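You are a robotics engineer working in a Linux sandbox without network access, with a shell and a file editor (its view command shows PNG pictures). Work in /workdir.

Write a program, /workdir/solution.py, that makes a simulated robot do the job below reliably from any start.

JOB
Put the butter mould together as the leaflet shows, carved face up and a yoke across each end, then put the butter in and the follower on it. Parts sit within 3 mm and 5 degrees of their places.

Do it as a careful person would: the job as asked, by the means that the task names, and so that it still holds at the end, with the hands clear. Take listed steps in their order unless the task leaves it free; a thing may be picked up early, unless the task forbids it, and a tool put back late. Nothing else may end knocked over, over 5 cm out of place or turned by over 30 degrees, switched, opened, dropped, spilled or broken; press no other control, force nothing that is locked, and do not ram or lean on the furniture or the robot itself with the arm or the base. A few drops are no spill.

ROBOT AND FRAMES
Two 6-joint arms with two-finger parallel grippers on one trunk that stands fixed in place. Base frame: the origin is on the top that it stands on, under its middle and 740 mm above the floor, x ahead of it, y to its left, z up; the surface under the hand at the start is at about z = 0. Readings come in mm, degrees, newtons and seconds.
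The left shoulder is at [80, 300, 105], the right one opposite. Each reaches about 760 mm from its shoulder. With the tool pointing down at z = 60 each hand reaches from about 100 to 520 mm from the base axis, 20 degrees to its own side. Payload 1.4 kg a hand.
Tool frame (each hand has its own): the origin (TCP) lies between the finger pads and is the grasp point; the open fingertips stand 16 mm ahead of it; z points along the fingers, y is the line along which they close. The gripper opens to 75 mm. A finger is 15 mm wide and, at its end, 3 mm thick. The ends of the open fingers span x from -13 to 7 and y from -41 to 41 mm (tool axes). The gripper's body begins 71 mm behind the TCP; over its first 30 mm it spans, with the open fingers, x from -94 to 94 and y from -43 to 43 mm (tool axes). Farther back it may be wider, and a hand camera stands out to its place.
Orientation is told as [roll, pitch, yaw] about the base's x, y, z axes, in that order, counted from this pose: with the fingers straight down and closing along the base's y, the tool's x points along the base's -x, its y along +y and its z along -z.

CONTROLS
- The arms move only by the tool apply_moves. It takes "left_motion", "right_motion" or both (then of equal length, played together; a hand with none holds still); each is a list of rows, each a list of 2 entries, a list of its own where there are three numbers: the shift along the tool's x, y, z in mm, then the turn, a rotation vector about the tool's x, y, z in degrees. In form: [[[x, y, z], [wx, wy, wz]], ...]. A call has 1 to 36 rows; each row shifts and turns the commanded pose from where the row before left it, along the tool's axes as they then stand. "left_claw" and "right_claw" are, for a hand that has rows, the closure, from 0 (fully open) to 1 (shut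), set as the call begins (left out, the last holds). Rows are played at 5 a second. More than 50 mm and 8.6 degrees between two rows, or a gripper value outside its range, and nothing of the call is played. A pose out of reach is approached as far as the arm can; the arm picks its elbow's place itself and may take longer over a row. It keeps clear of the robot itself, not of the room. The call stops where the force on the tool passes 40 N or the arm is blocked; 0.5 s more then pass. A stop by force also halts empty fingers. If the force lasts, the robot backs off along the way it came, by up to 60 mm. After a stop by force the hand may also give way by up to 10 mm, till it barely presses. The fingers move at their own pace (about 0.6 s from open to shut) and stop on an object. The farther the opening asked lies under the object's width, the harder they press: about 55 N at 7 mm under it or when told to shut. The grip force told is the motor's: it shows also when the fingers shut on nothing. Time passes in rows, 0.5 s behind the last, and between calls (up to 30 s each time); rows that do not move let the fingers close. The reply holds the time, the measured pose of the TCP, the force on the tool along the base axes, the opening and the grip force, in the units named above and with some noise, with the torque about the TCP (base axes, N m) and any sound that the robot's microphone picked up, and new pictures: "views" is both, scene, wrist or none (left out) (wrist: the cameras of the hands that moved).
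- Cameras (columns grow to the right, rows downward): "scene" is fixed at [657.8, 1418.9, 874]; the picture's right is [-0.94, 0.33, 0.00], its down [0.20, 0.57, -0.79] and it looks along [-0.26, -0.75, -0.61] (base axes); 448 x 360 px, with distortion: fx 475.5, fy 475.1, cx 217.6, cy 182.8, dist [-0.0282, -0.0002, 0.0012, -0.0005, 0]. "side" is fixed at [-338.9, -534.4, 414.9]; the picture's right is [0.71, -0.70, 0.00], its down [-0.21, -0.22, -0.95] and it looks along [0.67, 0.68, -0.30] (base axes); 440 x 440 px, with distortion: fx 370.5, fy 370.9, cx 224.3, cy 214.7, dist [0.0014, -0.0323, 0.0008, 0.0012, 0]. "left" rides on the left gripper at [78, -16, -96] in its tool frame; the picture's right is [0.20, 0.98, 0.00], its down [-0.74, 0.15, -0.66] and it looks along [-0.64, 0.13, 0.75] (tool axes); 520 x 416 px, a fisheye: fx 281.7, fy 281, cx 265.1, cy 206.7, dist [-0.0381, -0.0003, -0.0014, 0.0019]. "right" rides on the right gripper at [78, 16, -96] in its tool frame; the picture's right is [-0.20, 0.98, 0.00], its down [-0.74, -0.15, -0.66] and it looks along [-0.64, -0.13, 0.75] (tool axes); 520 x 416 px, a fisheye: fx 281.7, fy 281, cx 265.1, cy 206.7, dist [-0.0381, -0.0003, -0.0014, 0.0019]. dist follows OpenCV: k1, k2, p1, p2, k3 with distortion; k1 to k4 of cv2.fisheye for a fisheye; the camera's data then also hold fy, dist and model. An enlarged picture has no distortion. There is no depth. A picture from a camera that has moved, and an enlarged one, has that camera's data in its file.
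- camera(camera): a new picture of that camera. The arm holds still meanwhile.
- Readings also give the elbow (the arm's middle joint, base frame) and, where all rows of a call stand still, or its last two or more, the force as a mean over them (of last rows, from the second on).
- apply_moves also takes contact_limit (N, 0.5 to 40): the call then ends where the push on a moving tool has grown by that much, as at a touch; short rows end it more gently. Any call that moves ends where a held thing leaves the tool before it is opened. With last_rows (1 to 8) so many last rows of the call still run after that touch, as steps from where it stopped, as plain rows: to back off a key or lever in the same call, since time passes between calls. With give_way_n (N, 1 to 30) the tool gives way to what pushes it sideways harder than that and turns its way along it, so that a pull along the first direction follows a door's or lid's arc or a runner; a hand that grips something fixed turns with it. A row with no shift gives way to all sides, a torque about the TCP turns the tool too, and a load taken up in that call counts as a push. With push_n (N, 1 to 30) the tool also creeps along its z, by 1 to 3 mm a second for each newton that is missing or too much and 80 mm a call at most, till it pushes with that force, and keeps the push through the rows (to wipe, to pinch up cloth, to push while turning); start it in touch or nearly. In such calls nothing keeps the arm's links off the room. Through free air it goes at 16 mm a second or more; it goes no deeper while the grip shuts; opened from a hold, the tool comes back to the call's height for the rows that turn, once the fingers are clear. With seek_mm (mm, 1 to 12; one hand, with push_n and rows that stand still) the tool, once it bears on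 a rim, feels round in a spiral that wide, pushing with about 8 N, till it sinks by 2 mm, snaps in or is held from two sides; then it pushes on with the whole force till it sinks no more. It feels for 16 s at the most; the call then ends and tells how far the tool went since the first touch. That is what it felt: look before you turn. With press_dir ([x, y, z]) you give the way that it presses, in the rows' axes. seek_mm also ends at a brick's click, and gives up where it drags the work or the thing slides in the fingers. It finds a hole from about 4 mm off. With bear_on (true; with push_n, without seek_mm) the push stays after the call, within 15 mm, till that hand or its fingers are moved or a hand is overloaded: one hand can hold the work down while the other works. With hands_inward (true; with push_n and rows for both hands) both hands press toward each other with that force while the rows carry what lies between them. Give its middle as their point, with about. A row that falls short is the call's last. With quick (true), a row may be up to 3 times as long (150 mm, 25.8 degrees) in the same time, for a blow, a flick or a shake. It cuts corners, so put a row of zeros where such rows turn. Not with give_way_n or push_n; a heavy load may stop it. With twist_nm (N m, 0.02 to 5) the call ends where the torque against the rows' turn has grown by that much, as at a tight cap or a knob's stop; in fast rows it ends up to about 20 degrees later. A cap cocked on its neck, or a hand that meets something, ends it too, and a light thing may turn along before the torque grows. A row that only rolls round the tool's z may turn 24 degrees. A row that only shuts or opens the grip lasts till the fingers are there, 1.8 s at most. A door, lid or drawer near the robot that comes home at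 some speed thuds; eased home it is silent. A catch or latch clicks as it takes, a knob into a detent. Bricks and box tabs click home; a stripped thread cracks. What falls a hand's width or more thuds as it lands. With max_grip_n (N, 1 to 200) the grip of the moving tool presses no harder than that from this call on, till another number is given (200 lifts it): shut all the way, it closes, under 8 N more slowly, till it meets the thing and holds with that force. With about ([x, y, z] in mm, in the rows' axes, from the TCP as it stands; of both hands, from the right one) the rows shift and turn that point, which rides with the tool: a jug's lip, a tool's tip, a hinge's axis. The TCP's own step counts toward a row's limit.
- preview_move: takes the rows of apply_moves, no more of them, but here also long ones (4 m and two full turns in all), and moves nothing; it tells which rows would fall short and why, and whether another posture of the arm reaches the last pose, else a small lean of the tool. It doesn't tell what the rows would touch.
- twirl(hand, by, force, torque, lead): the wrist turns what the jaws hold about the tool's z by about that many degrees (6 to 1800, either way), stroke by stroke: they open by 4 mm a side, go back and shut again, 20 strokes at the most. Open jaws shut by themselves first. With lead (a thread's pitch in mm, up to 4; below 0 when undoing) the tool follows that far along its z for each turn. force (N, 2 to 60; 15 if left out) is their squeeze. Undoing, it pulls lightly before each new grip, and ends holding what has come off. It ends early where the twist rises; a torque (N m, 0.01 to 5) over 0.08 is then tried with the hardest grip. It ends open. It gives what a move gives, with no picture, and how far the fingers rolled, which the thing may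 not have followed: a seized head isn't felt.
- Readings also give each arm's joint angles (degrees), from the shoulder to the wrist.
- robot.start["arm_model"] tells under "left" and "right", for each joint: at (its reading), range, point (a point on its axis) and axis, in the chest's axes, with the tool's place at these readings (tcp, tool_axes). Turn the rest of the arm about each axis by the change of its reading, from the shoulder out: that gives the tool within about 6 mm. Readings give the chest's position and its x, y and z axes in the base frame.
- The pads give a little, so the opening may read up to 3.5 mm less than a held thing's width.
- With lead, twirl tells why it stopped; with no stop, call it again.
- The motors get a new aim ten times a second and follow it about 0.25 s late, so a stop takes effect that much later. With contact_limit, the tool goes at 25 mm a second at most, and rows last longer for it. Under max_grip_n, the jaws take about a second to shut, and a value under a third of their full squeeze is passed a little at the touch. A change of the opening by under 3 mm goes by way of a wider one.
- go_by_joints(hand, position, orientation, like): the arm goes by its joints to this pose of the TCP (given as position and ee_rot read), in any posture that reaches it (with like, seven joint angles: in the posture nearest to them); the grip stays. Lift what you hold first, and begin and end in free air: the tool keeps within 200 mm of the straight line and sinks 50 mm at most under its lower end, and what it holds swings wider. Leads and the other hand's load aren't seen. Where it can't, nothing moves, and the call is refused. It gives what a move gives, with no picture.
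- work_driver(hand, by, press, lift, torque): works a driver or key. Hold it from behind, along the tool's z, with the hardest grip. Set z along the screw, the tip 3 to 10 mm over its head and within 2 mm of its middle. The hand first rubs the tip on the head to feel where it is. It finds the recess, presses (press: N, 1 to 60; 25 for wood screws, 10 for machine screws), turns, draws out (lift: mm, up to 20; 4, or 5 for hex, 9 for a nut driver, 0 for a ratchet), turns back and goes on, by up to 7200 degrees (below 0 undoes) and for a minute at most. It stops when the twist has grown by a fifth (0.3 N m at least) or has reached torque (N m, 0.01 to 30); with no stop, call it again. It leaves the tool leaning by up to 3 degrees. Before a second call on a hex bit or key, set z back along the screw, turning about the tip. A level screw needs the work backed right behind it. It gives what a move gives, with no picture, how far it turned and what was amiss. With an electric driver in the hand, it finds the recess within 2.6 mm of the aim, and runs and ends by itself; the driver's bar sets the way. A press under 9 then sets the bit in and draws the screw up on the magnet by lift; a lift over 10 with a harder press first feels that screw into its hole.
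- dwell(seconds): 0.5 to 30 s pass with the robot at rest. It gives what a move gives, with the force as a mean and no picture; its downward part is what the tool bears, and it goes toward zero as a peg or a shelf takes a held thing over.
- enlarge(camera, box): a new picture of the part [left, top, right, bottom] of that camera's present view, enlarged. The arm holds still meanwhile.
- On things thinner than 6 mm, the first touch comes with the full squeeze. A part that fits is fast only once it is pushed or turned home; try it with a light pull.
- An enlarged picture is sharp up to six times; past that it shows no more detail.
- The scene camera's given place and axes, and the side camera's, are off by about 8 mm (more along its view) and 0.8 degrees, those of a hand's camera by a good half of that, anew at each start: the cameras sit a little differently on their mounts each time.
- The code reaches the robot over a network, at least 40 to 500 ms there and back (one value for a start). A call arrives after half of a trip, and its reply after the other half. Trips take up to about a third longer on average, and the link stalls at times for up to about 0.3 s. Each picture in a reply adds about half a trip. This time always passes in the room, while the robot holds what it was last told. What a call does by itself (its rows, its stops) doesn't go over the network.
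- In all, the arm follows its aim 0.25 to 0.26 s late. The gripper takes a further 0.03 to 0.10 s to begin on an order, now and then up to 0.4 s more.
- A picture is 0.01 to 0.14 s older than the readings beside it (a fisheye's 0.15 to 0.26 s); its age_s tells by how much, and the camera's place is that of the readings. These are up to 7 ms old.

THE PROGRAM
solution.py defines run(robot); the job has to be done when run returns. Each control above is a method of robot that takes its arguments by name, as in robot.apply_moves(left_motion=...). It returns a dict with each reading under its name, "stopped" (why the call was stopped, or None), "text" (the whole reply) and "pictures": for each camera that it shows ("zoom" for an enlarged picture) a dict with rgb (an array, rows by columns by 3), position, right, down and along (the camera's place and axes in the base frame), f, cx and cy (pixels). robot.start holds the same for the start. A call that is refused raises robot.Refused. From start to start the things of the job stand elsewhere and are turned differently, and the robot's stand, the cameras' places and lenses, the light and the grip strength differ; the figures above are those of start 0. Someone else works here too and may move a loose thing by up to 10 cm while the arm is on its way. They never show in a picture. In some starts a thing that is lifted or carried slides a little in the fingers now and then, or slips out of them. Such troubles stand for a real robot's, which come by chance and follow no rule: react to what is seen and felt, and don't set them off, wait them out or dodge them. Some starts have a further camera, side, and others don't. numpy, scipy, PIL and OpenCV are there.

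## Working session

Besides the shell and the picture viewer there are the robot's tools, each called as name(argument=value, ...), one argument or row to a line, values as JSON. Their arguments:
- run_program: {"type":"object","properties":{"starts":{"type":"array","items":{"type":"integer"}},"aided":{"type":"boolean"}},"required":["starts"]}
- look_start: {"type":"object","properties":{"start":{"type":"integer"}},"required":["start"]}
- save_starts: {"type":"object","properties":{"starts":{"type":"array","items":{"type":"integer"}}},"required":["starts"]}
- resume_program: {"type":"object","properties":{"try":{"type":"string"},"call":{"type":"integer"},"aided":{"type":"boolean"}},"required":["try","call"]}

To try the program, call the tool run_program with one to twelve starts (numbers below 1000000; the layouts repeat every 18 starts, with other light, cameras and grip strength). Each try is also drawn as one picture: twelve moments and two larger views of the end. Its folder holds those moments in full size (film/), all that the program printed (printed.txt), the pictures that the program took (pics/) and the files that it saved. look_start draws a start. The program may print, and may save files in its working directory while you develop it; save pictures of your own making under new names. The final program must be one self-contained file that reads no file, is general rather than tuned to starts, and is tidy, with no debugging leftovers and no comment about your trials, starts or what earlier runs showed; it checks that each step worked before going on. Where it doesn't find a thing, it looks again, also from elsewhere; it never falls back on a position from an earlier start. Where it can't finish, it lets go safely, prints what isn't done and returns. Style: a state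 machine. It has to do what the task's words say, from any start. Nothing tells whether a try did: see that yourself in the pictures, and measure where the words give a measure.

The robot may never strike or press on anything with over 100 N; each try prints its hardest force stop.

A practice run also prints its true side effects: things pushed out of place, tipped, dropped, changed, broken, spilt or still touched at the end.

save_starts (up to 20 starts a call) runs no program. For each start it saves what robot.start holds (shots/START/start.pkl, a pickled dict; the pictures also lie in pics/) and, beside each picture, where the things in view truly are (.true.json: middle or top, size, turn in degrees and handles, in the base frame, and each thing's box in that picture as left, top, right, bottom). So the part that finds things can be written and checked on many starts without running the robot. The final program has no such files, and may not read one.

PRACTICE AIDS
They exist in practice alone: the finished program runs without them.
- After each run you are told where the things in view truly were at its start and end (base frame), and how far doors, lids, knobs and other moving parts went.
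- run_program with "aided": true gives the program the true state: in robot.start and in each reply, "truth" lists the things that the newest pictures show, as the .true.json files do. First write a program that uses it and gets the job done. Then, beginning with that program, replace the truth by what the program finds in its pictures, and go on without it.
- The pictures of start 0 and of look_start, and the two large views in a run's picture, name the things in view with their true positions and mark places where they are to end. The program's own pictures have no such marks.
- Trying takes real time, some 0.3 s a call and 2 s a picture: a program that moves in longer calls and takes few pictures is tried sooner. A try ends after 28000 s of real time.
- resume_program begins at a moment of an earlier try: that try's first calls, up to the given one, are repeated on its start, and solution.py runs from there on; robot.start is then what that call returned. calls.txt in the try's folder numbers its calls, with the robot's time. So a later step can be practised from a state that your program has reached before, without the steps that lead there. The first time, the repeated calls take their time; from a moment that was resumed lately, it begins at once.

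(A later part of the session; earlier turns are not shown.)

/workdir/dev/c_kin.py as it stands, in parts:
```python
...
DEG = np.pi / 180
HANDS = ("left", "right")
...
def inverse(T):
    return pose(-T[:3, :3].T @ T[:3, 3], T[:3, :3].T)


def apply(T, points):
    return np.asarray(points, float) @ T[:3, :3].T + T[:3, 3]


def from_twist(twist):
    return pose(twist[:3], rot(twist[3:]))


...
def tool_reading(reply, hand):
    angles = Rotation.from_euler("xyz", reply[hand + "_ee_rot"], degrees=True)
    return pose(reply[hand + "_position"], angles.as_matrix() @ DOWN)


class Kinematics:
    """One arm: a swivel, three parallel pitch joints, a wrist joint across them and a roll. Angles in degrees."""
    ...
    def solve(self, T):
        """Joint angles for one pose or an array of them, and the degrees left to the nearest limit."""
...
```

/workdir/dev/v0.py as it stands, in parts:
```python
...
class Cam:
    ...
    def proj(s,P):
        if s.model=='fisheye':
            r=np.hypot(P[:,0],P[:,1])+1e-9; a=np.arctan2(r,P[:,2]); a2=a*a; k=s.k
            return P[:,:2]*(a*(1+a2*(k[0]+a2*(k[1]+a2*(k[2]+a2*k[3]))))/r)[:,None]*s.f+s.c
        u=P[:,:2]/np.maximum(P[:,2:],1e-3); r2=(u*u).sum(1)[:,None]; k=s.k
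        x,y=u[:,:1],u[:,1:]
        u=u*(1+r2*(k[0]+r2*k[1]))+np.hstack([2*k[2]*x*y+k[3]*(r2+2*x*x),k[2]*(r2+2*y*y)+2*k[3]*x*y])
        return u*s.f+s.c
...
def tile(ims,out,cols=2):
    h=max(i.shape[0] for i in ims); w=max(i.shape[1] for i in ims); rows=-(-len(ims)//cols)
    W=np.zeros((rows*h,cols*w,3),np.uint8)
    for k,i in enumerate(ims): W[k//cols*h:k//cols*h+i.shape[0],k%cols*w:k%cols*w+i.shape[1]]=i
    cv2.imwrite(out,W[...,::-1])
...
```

View /workdir/dev/m1.png

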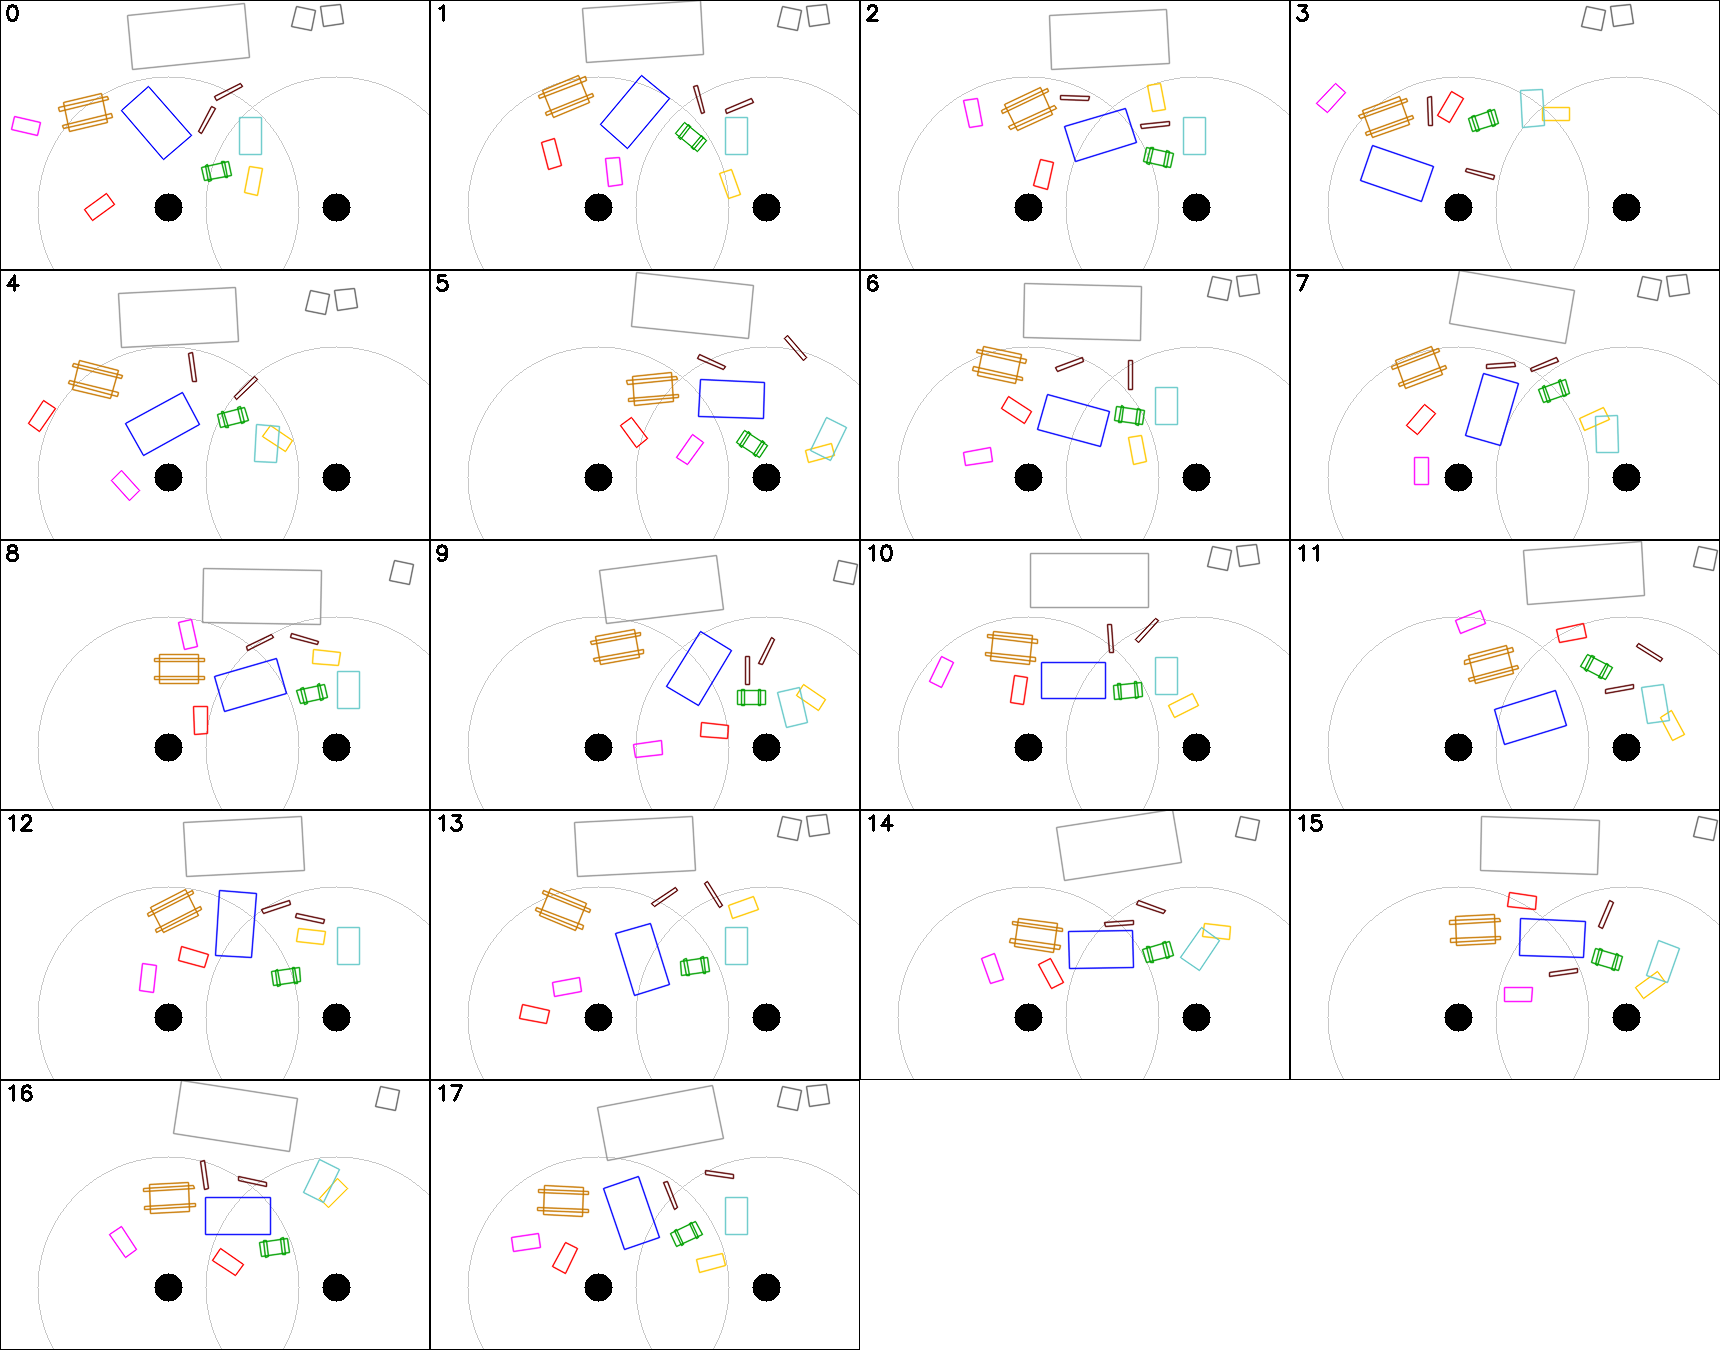

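View /workdir/dev/m2.png

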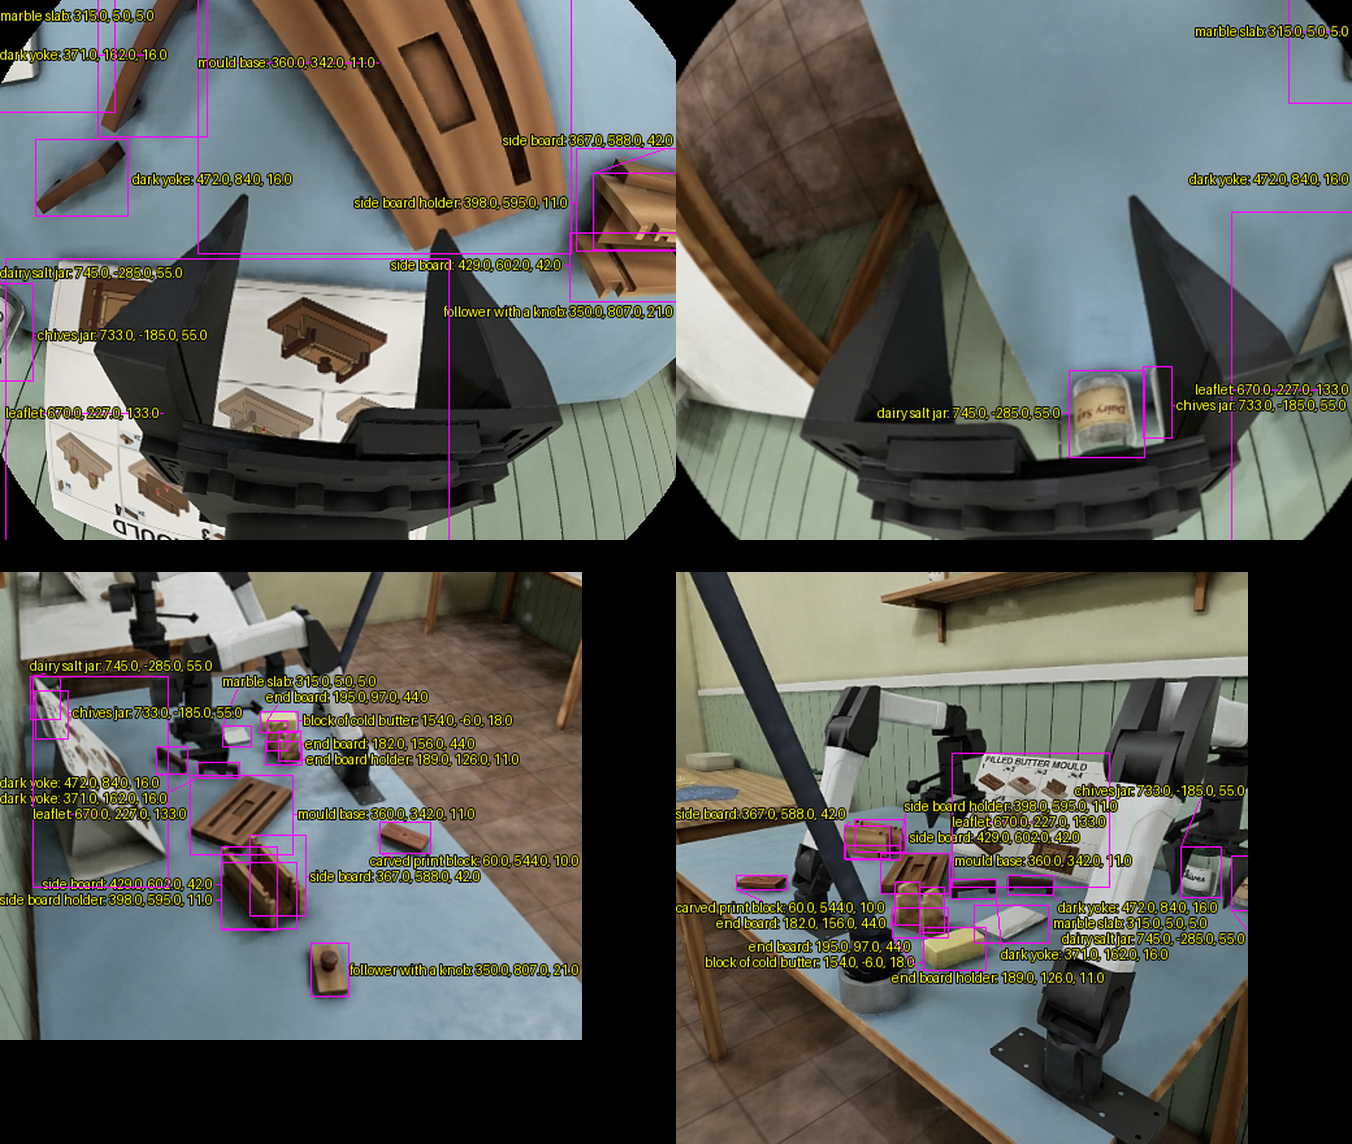

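```bash
cd /workdir/dev; cat > lag.py <<'E'
from v0 import *
import c_kin
for run,h in(('006_start10','left'),('006_start8','right'),('005_start20','left')):
    log=pickle.load(open(f'/workdir/runs/{run}/log.pkl','rb')); st=log[0][2]; K=c_kin.Kinematics(st,h)
    cmd=c_kin.tool_reading(st,h); qp=K.solve(cmd)[0]; print(run,h); n=0
    for nm,k,r in log[1:]:
        if nm!='apply_moves' or h+'_motion' not in k: continue
        for a,b in k[h+'_motion']: cmd=cmd@from_twist(np.r_[a,np.array(b)*DEG])
        qc=K.solve(cmd)[0]; q=K.solve(c_kin.tool_reading(r,h))[0]; n+=1
        if n<(48 if run=='006_start10' else 12): print('%2d'%len(k[h+'_motion']),'moved',' '.join('%7.2f'%v for v in q-qp),'| lead',' '.join('%5.2f'%v for v in qc-q),'| F',r[h+'_contact_force'],'t %.1f'%r['t'])
        qp=q
E
timeout 100 python3 lag.py
```

```text
006_start10 left
 3 moved   -0.00   -5.73    0.02   -0.18   -0.04   -0.00 | lead  0.00 -0.27 -0.02  0.18  0.04  0.00 | F [0.7, 0.4, -0.4] t 1.2
 9 moved   50.17   -8.08   15.72   -5.92    6.19   29.40 | lead  0.37  0.03 -0.49 -0.02  0.54  0.57 | F [1.2, -1.3, 1.1] t 5.0
 4 moved    0.27   -0.11    6.21   -6.15    0.08    0.37 | lead  0.10 -0.00  0.28 -0.71  0.46  0.20 | F [0.5, -0.4, 0.2] t 6.4
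 1 moved   -0.06   -0.28    1.09   -1.18    0.51    0.43 | lead -0.08 -0.17  0.00 -0.36  0.38  0.34 | F [0.4, -0.9, 0.1] t 7.2
 1 moved   -0.18   -0.20   -0.02   -0.19    0.06    0.29 | lead -0.08 -0.15 -0.25  0.18  0.23  0.20 | F [-0.5, 0.4, -0.7] t 8.0
 1 moved    0.17    0.03   -0.33    0.31    0.01    0.07 | lead -0.25 -0.15 -0.18  0.42  0.08 -0.01 | F [-1.1, 0.4, -0.4] t 8.7
 1 moved   -0.25   -0.08    0.05    0.11   -0.06   -0.05 | lead -0.16 -0.08 -0.16  0.56 -0.02 -0.17 | F [-0.6, -0.7, -0.8] t 9.5
 4 moved   -0.15    0.13    1.71   -1.11    0.04    0.10 | lead -0.01 -0.09  0.26 -0.58 -0.06 -0.27 | F [0.1, -0.4, 0.7] t 10.9
 3 moved   -0.00   -0.13   -2.05    2.17   -0.01   -0.10 | lead -0.00 -0.08  0.18 -0.50 -0.05 -0.17 | F [1.3, -0.8, 1.1] t 12.0
 1 moved    0.23    0.24    0.17   -1.03   -0.02   -0.31 | lead  0.14  0.66 -0.72 -0.20 -0.14 -0.44 | F [0.0, 0.3, 0.5] t 12.8
 1 moved    0.14    0.75   -0.67   -0.12   -0.03   -0.36 | lead  0.14  0.64 -0.95  0.23 -0.19 -0.36 | F [-0.5, 0.8, -0.8] t 13.6
 1 moved   -0.03   -0.07   -0.14   -0.02    0.01   -0.04 | lead  0.16  0.69 -1.03  0.66 -0.26 -0.23 | F [-0.8, 1.0, -0.6] t 14.4
 1 moved    0.11    0.14   -0.47    0.32   -0.01   -0.09 | lead  0.08  0.59 -0.64  0.79 -0.32 -0.02 | F [-1.4, 1.9, 0.1] t 15.2
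 4 moved   -0.15    0.49    1.41   -1.01   -0.05    0.11 | lead  0.23  0.21  0.08 -0.46 -0.26 -0.13 | F [0.7, 0.1, 1.7] t 16.5
 3 moved    0.01    0.01   -1.98    2.06   -0.05    0.01 | lead  0.22  0.09 -0.07 -0.27 -0.21 -0.14 | F [0.1, -0.5, 1.0] t 17.7
 1 moved    0.33   -0.12    0.64   -0.61    0.04   -0.08 | lead  0.00 -0.54  0.43 -0.62 -0.21 -0.17 | F [1.9, -1.4, 0.6] t 18.4
 1 moved   -0.15   -0.63    0.66   -0.48    0.03    0.02 | lead -0.07 -0.53  0.26 -0.49 -0.24 -0.22 | F [1.5, -1.3, 0.0] t 19.2
 1 moved    0.05   -0.08   -0.00   -0.00    0.05    0.05 | lead -0.18 -0.44  0.10 -0.36 -0.33 -0.31 | F [0.9, -1.2, -0.3] t 20.0
 1 moved   -0.43   -0.03   -0.07    0.01   -0.18   -0.04 | lead  0.13 -0.32  0.00 -0.23 -0.24 -0.37 | F [-0.3, -0.3, -0.5] t 20.9
 4 moved    0.03   -0.00    2.06   -1.97   -0.05    0.03 | lead  0.11 -0.20  0.08 -0.52 -0.19 -0.40 | F [1.1, -0.9, 0.9] t 22.2
 3 moved    0.00    0.01   -2.70    2.24    0.03   -0.03 | lead  0.10 -0.33  0.65 -0.51 -0.22 -0.37 | F [0.9, -0.6, -0.2] t 23.4
 1 moved    0.69   -0.76    1.97   -0.29    0.16    0.06 | lead  0.05 -0.29  0.23 -0.49 -0.24 -0.11 | F [1.4, -1.8, 0.6] t 24.2
 1 moved    0.01    0.09   -0.42   -0.04   -0.03   -0.11 | lead -0.02 -0.34  0.24 -0.44 -0.23  0.26 | F [-0.5, 0.8, -1.3] t 24.9
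 1 moved   -0.04   -0.12    0.06   -0.07   -0.02    0.15 | lead -0.05 -0.27  0.19 -0.33 -0.21  0.49 | F [1.6, -0.3, -0.3] t 25.7
 1 moved    0.13   -0.04    0.12   -0.01    0.06    0.63 | lead -0.20 -0.16  0.02 -0.21 -0.24  0.08 | F [0.4, -1.5, 0.6] t 26.5
 4 moved   -0.07    0.10    1.98   -2.06    0.01    0.13 | lead -0.13 -0.13  0.17 -0.40 -0.25 -0.04 | F [0.0, -1.1, 1.4] t 27.9
 3 moved   -0.17   -0.15   -1.89    2.27   -0.02   -0.06 | lead  0.05 -0.10 -0.06 -0.41 -0.22  0.01 | F [0.1, -1.0, 0.5] t 29.0
 1 moved   -0.10    0.09   -0.32   -0.22    0.03   -0.03 | lead -0.04  0.10 -0.16 -0.27 -0.30 -0.24 | F [-0.3, 1.8, -0.9] t 30.0
 1 moved   -0.11    0.05   -0.01    0.02   -0.07   -0.20 | lead -0.02  0.26 -0.24 -0.15 -0.31 -0.29 | F [-0.3, 0.8, -0.8] t 30.8
 1 moved    0.01   -0.00    0.00   -0.01   -0.01   -0.09 | lead -0.00  0.42 -0.33 -0.03 -0.30 -0.25 | F [-0.9, 0.8, 0.0] t 31.6
 1 moved    0.01   -0.00    0.12   -0.03   -0.05    0.01 | lead  0.01  0.58 -0.54  0.13 -0.25 -0.21 | F [0.2, 0.8, 0.8] t 32.4
 4 moved   -0.00    0.57    1.75   -1.96    0.02    0.02 | lead  0.01  0.15 -0.18 -0.15 -0.26 -0.24 | F [0.4, 0.8, 0.0] t 33.7
 3 moved    0.08   -0.08   -1.94    2.16    0.03   -0.01 | lead -0.07  0.09 -0.35 -0.06 -0.30 -0.23 | F [0.5, -1.1, 0.5] t 34.9
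 1 moved    0.14    0.34   -0.69   -0.10    0.04    0.01 | lead  0.01  0.10 -0.49  0.16 -0.31 -0.12 | F [-0.8, 1.5, -1.4] t 35.7
 1 moved    0.10    0.11   -0.47    0.09   -0.06    0.08 | lead  0.01 -0.01 -0.17  0.29 -0.25 -0.08 | F [0.6, 0.1, -0.5] t 36.5
 1 moved   -0.04   -0.06    0.36   -0.03    0.07   -0.02 | lead  0.04 -0.05 -0.19  0.45 -0.26 -0.03 | F [0.3, -0.3, -0.8] t 37.3
 1 moved    0.01   -0.01   -0.01    0.02    0.00    0.01 | lead  0.06 -0.09 -0.22  0.59 -0.28  0.00 | F [0.8, -0.2, -0.1] t 38.1
 4 moved   -0.08    0.05    1.91   -1.52   -0.04   -0.05 | lead  0.14 -0.02  0.01 -0.14 -0.24  0.06 | F [-0.1, -1.0, 0.6] t 39.5
 3 moved   -0.01   -0.03   -2.31    2.34   -0.00   -0.01 | lead  0.15 -0.11  0.18 -0.23 -0.24  0.06 | F [-0.2, -0.4, 0.4] t 40.6
 1 moved    0.17   -0.04    0.80   -0.76   -0.00   -0.03 | lead  0.26 -0.33  0.02 -0.18 -0.19 -0.32 | F [1.9, -0.9, 0.7] t 41.4
 1 moved    0.20   -0.05    0.11   -0.09   -0.02   -0.30 | lead  0.18 -0.50 -0.25 -0.04 -0.12 -0.41 | F [0.4, 0.1, -1.2] t 42.2
 1 moved   -0.10   -0.37   -0.13    0.03    0.01   -0.23 | lead  0.19 -0.30 -0.38  0.07 -0.06 -0.27 | F [1.2, -0.1, -1.1] t 42.9
 1 moved    0.07   -0.01   -0.06   -0.01    0.06    0.07 | lead  0.14 -0.09 -0.46  0.19 -0.06 -0.18 | F [0.6, 0.6, -0.5] t 43.7
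 4 moved    0.06    0.04    1.53   -1.84   -0.07    0.04 | lead  0.08 -0.03  0.16 -0.23  0.00 -0.22 | F [2.1, -1.0, 0.7] t 45.1
 3 moved   -0.14    0.05   -2.00    2.29    0.01   -0.11 | lead  0.22 -0.18  0.00 -0.27 -0.00 -0.11 | F [0.9, -0.1, 1.0] t 46.3
 5 moved  -13.69    8.47  -20.08    9.68   -0.86  -12.70 | lead  0.52  0.33 -0.86  1.35 -0.39  0.17 | F [-1.8, 0.1, -0.8] t 47.8
 4 moved    0.32   -0.31    7.43   -5.95    0.05    0.07 | lead  0.20 -0.23 -0.27  0.13 -0.44  0.10 | F [1.8, -1.4, 0.9] t 49.3
006_start8 right
 3 moved   -0.23   -5.37   -0.63    0.10   -0.04   -0.04 | lead  0.23 -0.63  0.63 -0.10  0.04  0.04 | F [0.2, 0.0, -1.2] t 2.5
 7 moved   16.86  -58.33   58.17  -20.46   -2.02   11.96 | lead  0.37  0.06 -0.12 -0.50 -0.20  0.62 | F [0.0, -0.2, 0.3] t 4.8
19 moved    4.58   17.97  -12.40   19.67  -10.50 -125.55 | lead  0.13  0.35 -0.52  0.62 -0.21 -0.33 | F [-1.1, -0.5, -0.5] t 9.5
31 moved    4.72    5.96   -4.56    3.29   25.84  225.62 | lead  0.51  0.44 -0.39  0.38  0.38  0.91 | F [-1.0, -0.9, -0.4] t 16.9
10 moved   25.03   -6.12    7.99   -7.69   19.44  -33.16 | lead  0.19 -0.23  0.25 -0.58  0.80 -0.51 | F [-0.6, 0.0, -0.2] t 19.8
10 moved  -28.18  -14.10   -2.23  -12.11  -32.29  -72.19 | lead -0.13  0.10  0.18 -1.06 -0.52 -0.66 | F [0.7, -0.2, -0.6] t 22.8
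 9 moved  -28.46    6.04    8.03    5.49  -33.35  -71.89 | lead -0.17  0.28 -0.15  0.86 -0.78 -1.11 | F [0.4, 1.2, -0.6] t 25.2
 8 moved   10.81    6.20   -6.19    8.12    6.30  -35.46 | lead  0.40 -0.13 -0.21  0.55  0.74 -0.13 | F [-0.2, 0.0, -0.8] t 27.8
 6 moved    1.44   15.45  -27.13  -13.87    0.73   23.70 | lead -0.52  0.55 -0.84 -0.14 -0.01 -0.09 | F [-0.5, -0.4, -0.8] t 30.2
 8 moved   -0.19   36.23  -18.46    5.40   -0.21   22.89 | lead  0.21  0.45 -0.14 -0.09  0.18  0.76 | F [-2.2, -0.4, -1.0] t 32.5
11 moved    7.25   -7.78   -7.95   -4.07   23.91   72.09 | lead  0.35 -0.30 -0.14 -0.40  0.77  0.62 | F [2.6, 1.3, 0.6] t 35.6
005_start20 left
 4 moved   -0.27   -2.79   -0.11    0.10   -0.07    0.03 | lead  0.27 -0.21  0.10 -0.10  0.06 -0.03 | F [2.0, 0.4, 0.9] t 1.6
15 moved   46.32    6.76  -13.40    1.92    6.01    5.97 | lead -0.15  0.26 -0.30  0.46  0.28  0.40 | F [-1.5, 1.2, -1.7] t 5.3
35 moved  -22.55  -29.81   42.48  -10.55  -15.64   93.49 | lead  0.09 -0.00  0.02 -0.57 -0.57  0.69 | F [-0.5, 0.6, -0.6] t 13.2
36 moved   36.90   28.40  -35.01   10.82   23.91 -106.99 | lead -0.04  0.17 -0.11  0.24  0.72 -1.15 | F [-1.5, 1.2, -0.6] t 21.3
 5 moved    2.05    1.48   -1.75    0.62    1.62   -6.73 | lead -0.05  0.28 -0.32  0.26  0.50 -0.47 | F [0.5, -0.8, 0.3] t 23.1
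21 moved   12.51  -10.24   17.32   -0.44    4.56  -73.33 | lead  0.05 -0.09 -0.24  0.11  0.54 -0.64 | F [0.3, -0.9, 0.2] t 28.2
 9 moved    0.79   -3.10    0.63   -2.47    1.06   30.33 | lead -0.24 -0.09 -0.58  0.08  0.38  0.33 | F [0.8, -2.0, 0.7] t 30.8
26 moved  -26.84  -10.83   15.38  -24.03  -13.68   65.34 | lead -0.12 -0.44  0.25 -0.39 -0.35  0.59 | F [0.2, -1.9, 0.0] t 36.9
19 moved    2.86    6.50   -7.49    6.77  -10.37  -71.90 | lead  0.03  0.36 -0.36  0.54 -0.38 -0.62 | F [-0.3, 0.5, 0.8] t 41.5
17 moved    8.03   11.62  -21.31   15.05   15.41   21.35 | lead -0.10  0.24 -0.26  0.48  0.51  0.52 | F [-1.1, 2.1, -0.9] t 45.8
19 moved   -2.38  -10.92    8.89   -1.20    8.39   72.29 | lead -0.13 -0.24  0.15 -0.41  0.52  0.43 | F [0.3, -0.4, 0.9] t 50.4
```

```bash
cd /workdir/dev; cat > fing.py <<'E'
from v0 import *
import c_kin
log=pickle.load(open('/workdir/runs/006_start6/log.pkl','rb'))
ims=[]
for nm,k,r in log[1:]:
    for h in HANDS:
        if h+'_claw' in k and k.get('views')=='wrist' and k[h+'_claw'] in(0,0.6,1.0):
            im=r['pictures'][h]['rgb'][110:350,50:470].astype(np.float32)
            im=(255*(im/255)**0.5).astype(np.uint8)
            ims.append(cv2.resize(im,None,fx=2,fy=2,interpolation=cv2.INTER_CUBIC)); print(h,r[h+'_grip_width'])
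tile([ims[i] for i in(0,3,1,4,2,5)],'m1.png',2)
E
timeout 100 python3 fing.py
```

```text
left 75.0
left 30.0
left 0.0
right 75.0
right 30.0
right 0.0
```

View /workdir/dev/m1.png

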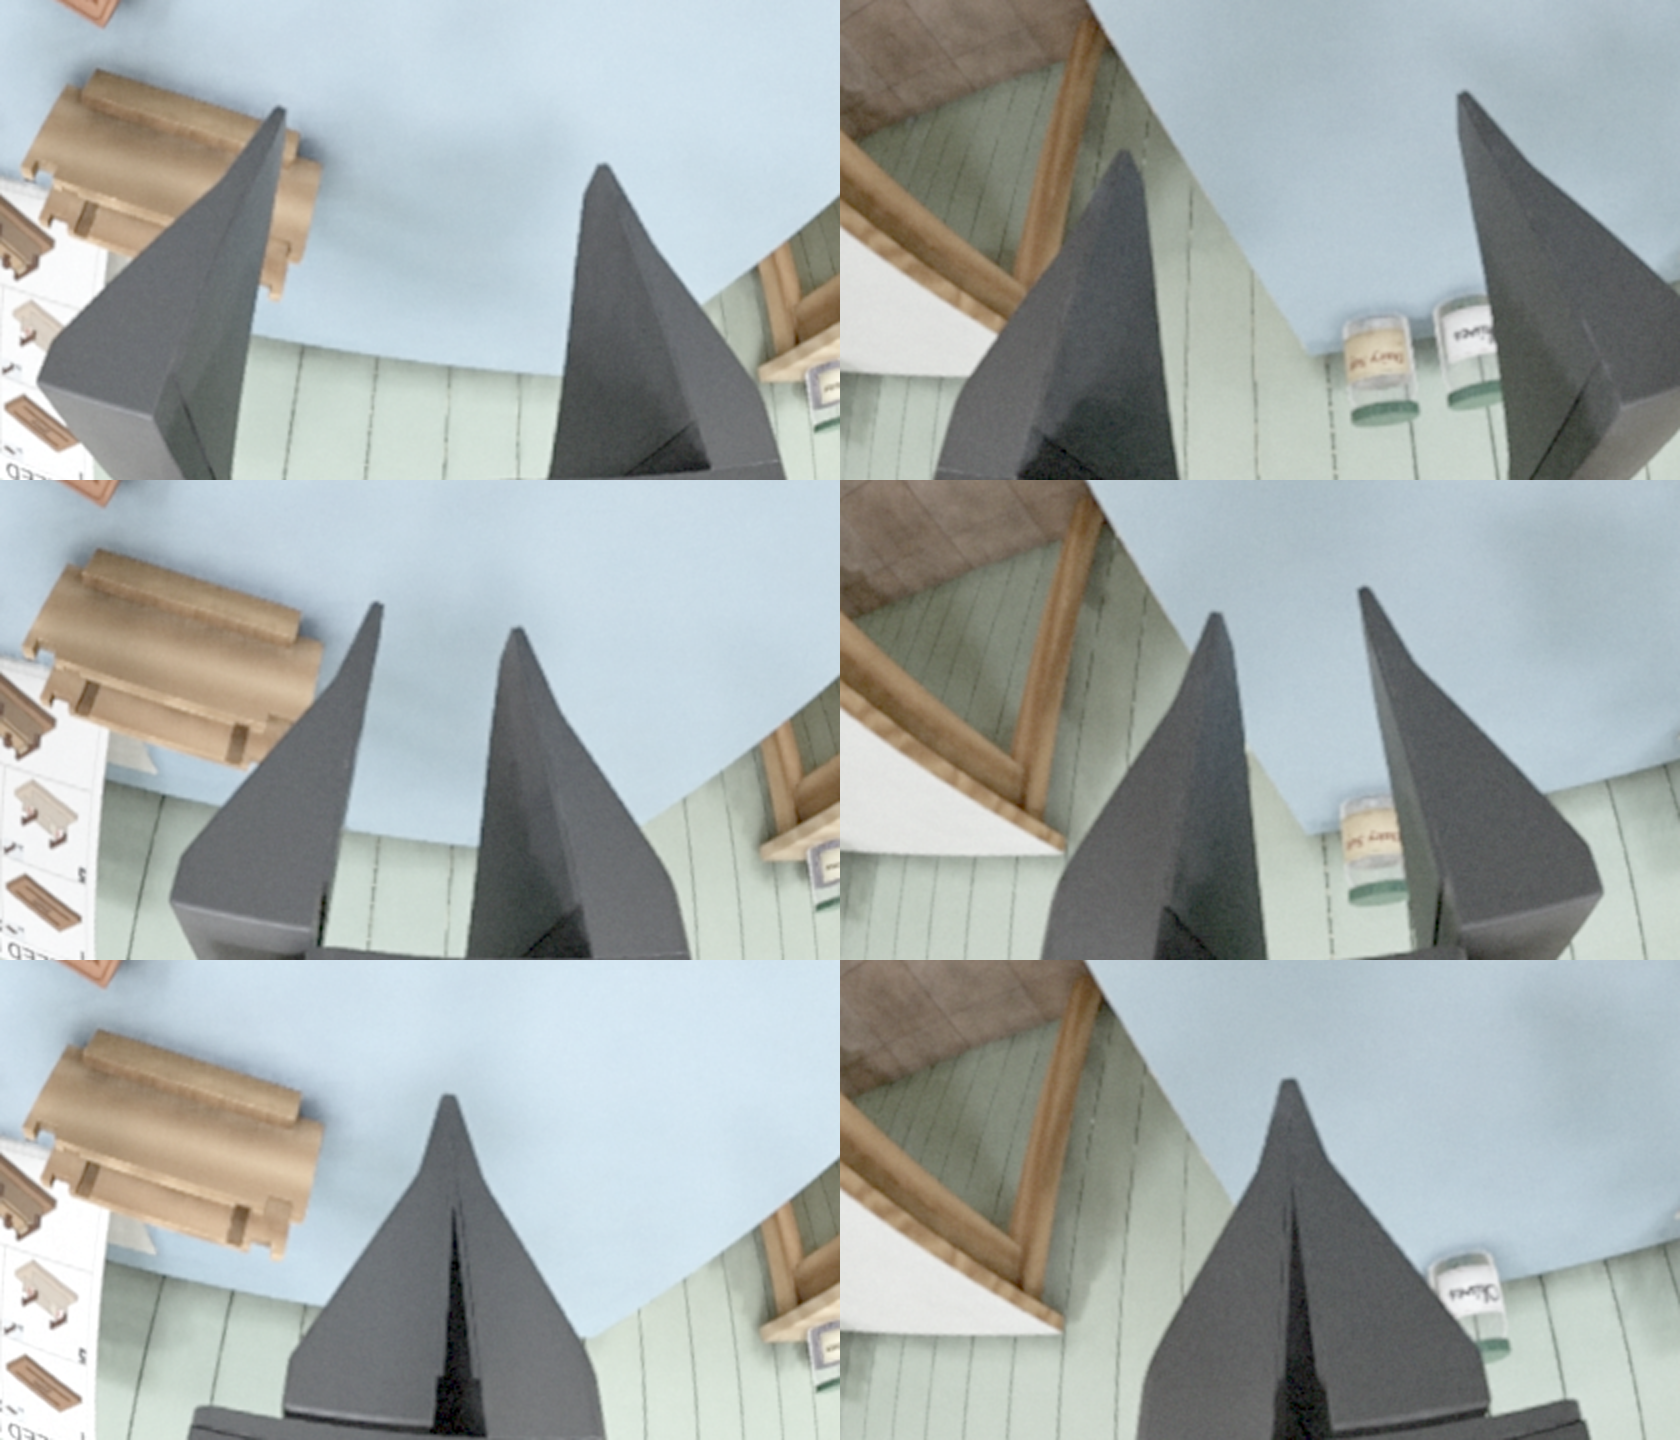

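```bash
cd /workdir/dev; cat > fing2.py <<'E'
from v0 import *
import c_kin,glob
from scipy.optimize import least_squares
D=[]  # (group, cam, mount, width)
def add(g,r,h):
    c=Cam(r['pictures'][h]); c.lum=np.log(c.im.mean(2)+8); D.append((g,c,inverse(c_kin.tool_reading(r,h))@c.T,r[h+'_grip_width']))
g=0
for s in range(18):
    st=pickle.load(open(f'/workdir/shots/{s}/start.pkl','rb'))
    for h in HANDS: add(g,st,h); g+=1
log=pickle.load(open('/workdir/runs/006_start6/log.pkl','rb'))
for nm,k,r in log[1:]:
    for j,h in enumerate(HANDS):
        if h+'_claw' in k and k.get('views')=='wrist': add(12+j,r,h)
print(np.array([d[2][:3,3] for d in D[:36]])[::2].std(0),np.array([d[2][:3,3] for d in D[:36]])[::2].mean(0))
# shape: xf, t0, z1,t1, z2,t2, xb0, slope, gap slope
p0=np.array([7,2.5,-12,7,-52,23,-7,0.93,0.03,0.0])
def lines(p,w):
    xf,t0,z1,t1,z2,t2,xb,sl,gs,xs=p; L=[]
    for s in(1,-1):
        P=lambda x,y,z:np.array([x+(xs*(16-z) if x==xf else 0),s*(w/2+y),z])
        L+=[(P(xf,t0,16),P(xf,t1,z1),P(xf,-1,0)-P(xf,0,0),10),(P(xf,t1,z1),P(xf,t2,z2),P(xf,-1,0)-P(xf,0,0),14),(P(xf,t2,z2),P(xf,t2,-63),P(xf,-1,0)-P(xf,0,0),4),(P(xf,0.3,16),P(xf,t0-0.3,16),np.array([0,0,-1.]),3)]
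        if w>44: L+=[(P(xb,0,16),P(xb-sl*50,gs*50,-34),P(xb,1,0)-P(xb,0,0),12),(P(xf,0,16),P(xb,0,16),P(xb,1,0)-P(xb,0,0),3)]
    A=[];T=[];I=[]
    for a,b,i,n in L:
        u=(np.arange(n)+.5)/n; A.append(a+np.outer(u,b-a)); T.append(np.tile((b-a)/np.linalg.norm(b-a),(n,1))); I.append(np.tile(i,(n,1)))
    return np.vstack(A),np.vstack(T),np.vstack(I)
def cam_pose(d,m): return d[2]@from_twist(np.r_[m[:3],m[3:]*DEG])
def meas(d,p,m,R):
    c=d[1]; Ci=inverse(cam_pose(d,m)); A,T,I=lines(p,d[3]); uv=c.proj(apply(Ci,A)); t=c.proj(apply(Ci,A+.1*T))-uv; t/=np.linalg.norm(t,axis=1)[:,None]
    n=np.column_stack([-t[:,1],t[:,0]]); n*=-np.sign(((c.proj(apply(Ci,A+I))-uv)*n).sum(1))[:,None]
    o=np.arange(-R,R+.1,.25); G=lambda im:cv2.remap(im,(uv[:,:1]+n[:,:1]*o).astype('f4'),(uv[:,1:]+n[:,1:]*o).astype('f4'),1,borderMode=1)
    gr=(G(c.gx).mean(2)*n[:,:1]+G(c.gy).mean(2)*n[:,1:]); sc=gr*(G(c.lum)<np.log(110)); j=cv2.GaussianBlur(sc.astype('f4'),(0,1),1).argmax(1)
    return uv+n*o[j][:,None],n,np.clip(sc[np.arange(len(j)),j]/12,0,1)
p=p0.copy(); M=np.zeros((g,6))
def r1(d,p,m,e): return ((d[1].proj(apply(inverse(cam_pose(d,m)),lines(p,d[3])[0]))-e[0])*e[1]).sum(1)*e[2]
for it,R in enumerate((18,12,8,5,3,3,2,2)):
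    E=[meas(d,p,M[d[0]],R) for d in D]
    H=np.zeros((10+6*g,)*2); b=np.zeros(10+6*g); allr=[]
    for inner in range(3):
        H[:]=0;b[:]=0; allr=[]
        for d,e in zip(D,E):
            m=M[d[0]]; r=r1(d,p,m,e); J=np.column_stack([(r1(d,p+1e-3*np.eye(10)[i],m,e)-r)*1e3 for i in range(10)]+[(r1(d,p,m+1e-3*np.eye(6)[i],e)-r)*1e3 for i in range(6)])
            w=1/(1+(r/(R/4))**2)**2; ix=np.r_[:10,10+6*d[0]+np.arange(6)]; H[np.ix_(ix,ix)]+=(J.T*w)@J; b[ix]-=(J.T*w)@r; allr+=list(r[e[2]>.8])
        pr=1/np.r_[np.array([.3,2,5,3,5,3,3,.2,.1,.05])*(1 if it>1 else 1e-2),np.tile([3,3,3,.4,.4,.4],g)]**2
        x=np.linalg.solve(H+np.diag(pr),b-pr*np.r_[p-p0,M.ravel()]); p+=x[:10]; M+=x[10:].reshape(-1,6)
    print(R,p,'med|r| %.2f'%np.median(np.abs(allr)))
print(M.mean(0),M.std(0)); print(M[:8])
ims=[]
for k in(0,5,36+2,36+9):
    d=D[k]; im=cv2.resize((255*(d[1].rgb/255)**.5).astype('u1'),None,fx=2,fy=2,interpolation=cv2.INTER_CUBIC)
    for u in d[1].proj(apply(inverse(cam_pose(d,M[d[0]])),lines(p,d[3])[0])): cv2.circle(im,tuple(((u+.5)*2-.5).round().astype(int).tolist()),1,(255,0,0),-1)
    ims.append(im[240:700,100:980])
tile(ims,'m1.png')
E
OMP_NUM_THREADS=1 timeout 500 python3 fing2.py
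```

```text
[0.63 0.49 0.22] [ 78.42 -16.31 -96.89]
18 [  7.     2.43 -11.82   7.1  -51.77  22.9   -6.91   0.92   0.04  -0.  ] med|r| 0.59
12 [  7.     2.44 -11.89   7.05 -51.88  23.01  -6.91   0.92   0.04   0.  ] med|r| 0.37
8 [  7.12   2.42 -10.6    7.2  -50.95  23.81  -6.41   0.86   0.04  -0.  ] med|r| 0.25
5 [  7.08   2.54 -10.48   7.37 -49.93  23.82  -6.14   0.88   0.05  -0.01] med|r| 0.22
3 [  7.06   2.61 -10.47   7.48 -48.92  23.64  -6.05   0.88   0.05  -0.01] med|r| 0.23
3 [  7.05   2.62 -10.41   7.52 -48.23  23.49  -6.03   0.89   0.05  -0.01] med|r| 0.23
2 [  7.04   2.65 -10.68   7.47 -47.99  23.02  -6.04   0.87   0.05  -0.  ] med|r| 0.21
2 [  7.04   2.66 -10.76   7.44 -47.95  22.87  -6.01   0.87   0.05  -0.  ] med|r| 0.22
[-0.52 -0.31  0.56  0.01 -0.01  0.04] [2.71 3.02 4.94 0.2  0.14 0.21]
[[-0.36  2.47 -1.78 -0.14  0.12  0.25]
 [-2.53  2.25  2.33  0.14 -0.11 -0.04]
 [-5.26  0.76 -1.01  0.19 -0.01  0.43]
 [ 1.15  2.01 -5.07  0.09  0.21  0.03]
 [-0.3  -0.83  4.26  0.09  0.07  0.09]
 [-3.72  2.62 -6.14 -0.22 -0.15  0.03]
 [ 1.91 -1.21  4.76  0.14  0.05  0.29]
 [-2.51  3.81  4.56  0.08 -0.05  0.08]]
```

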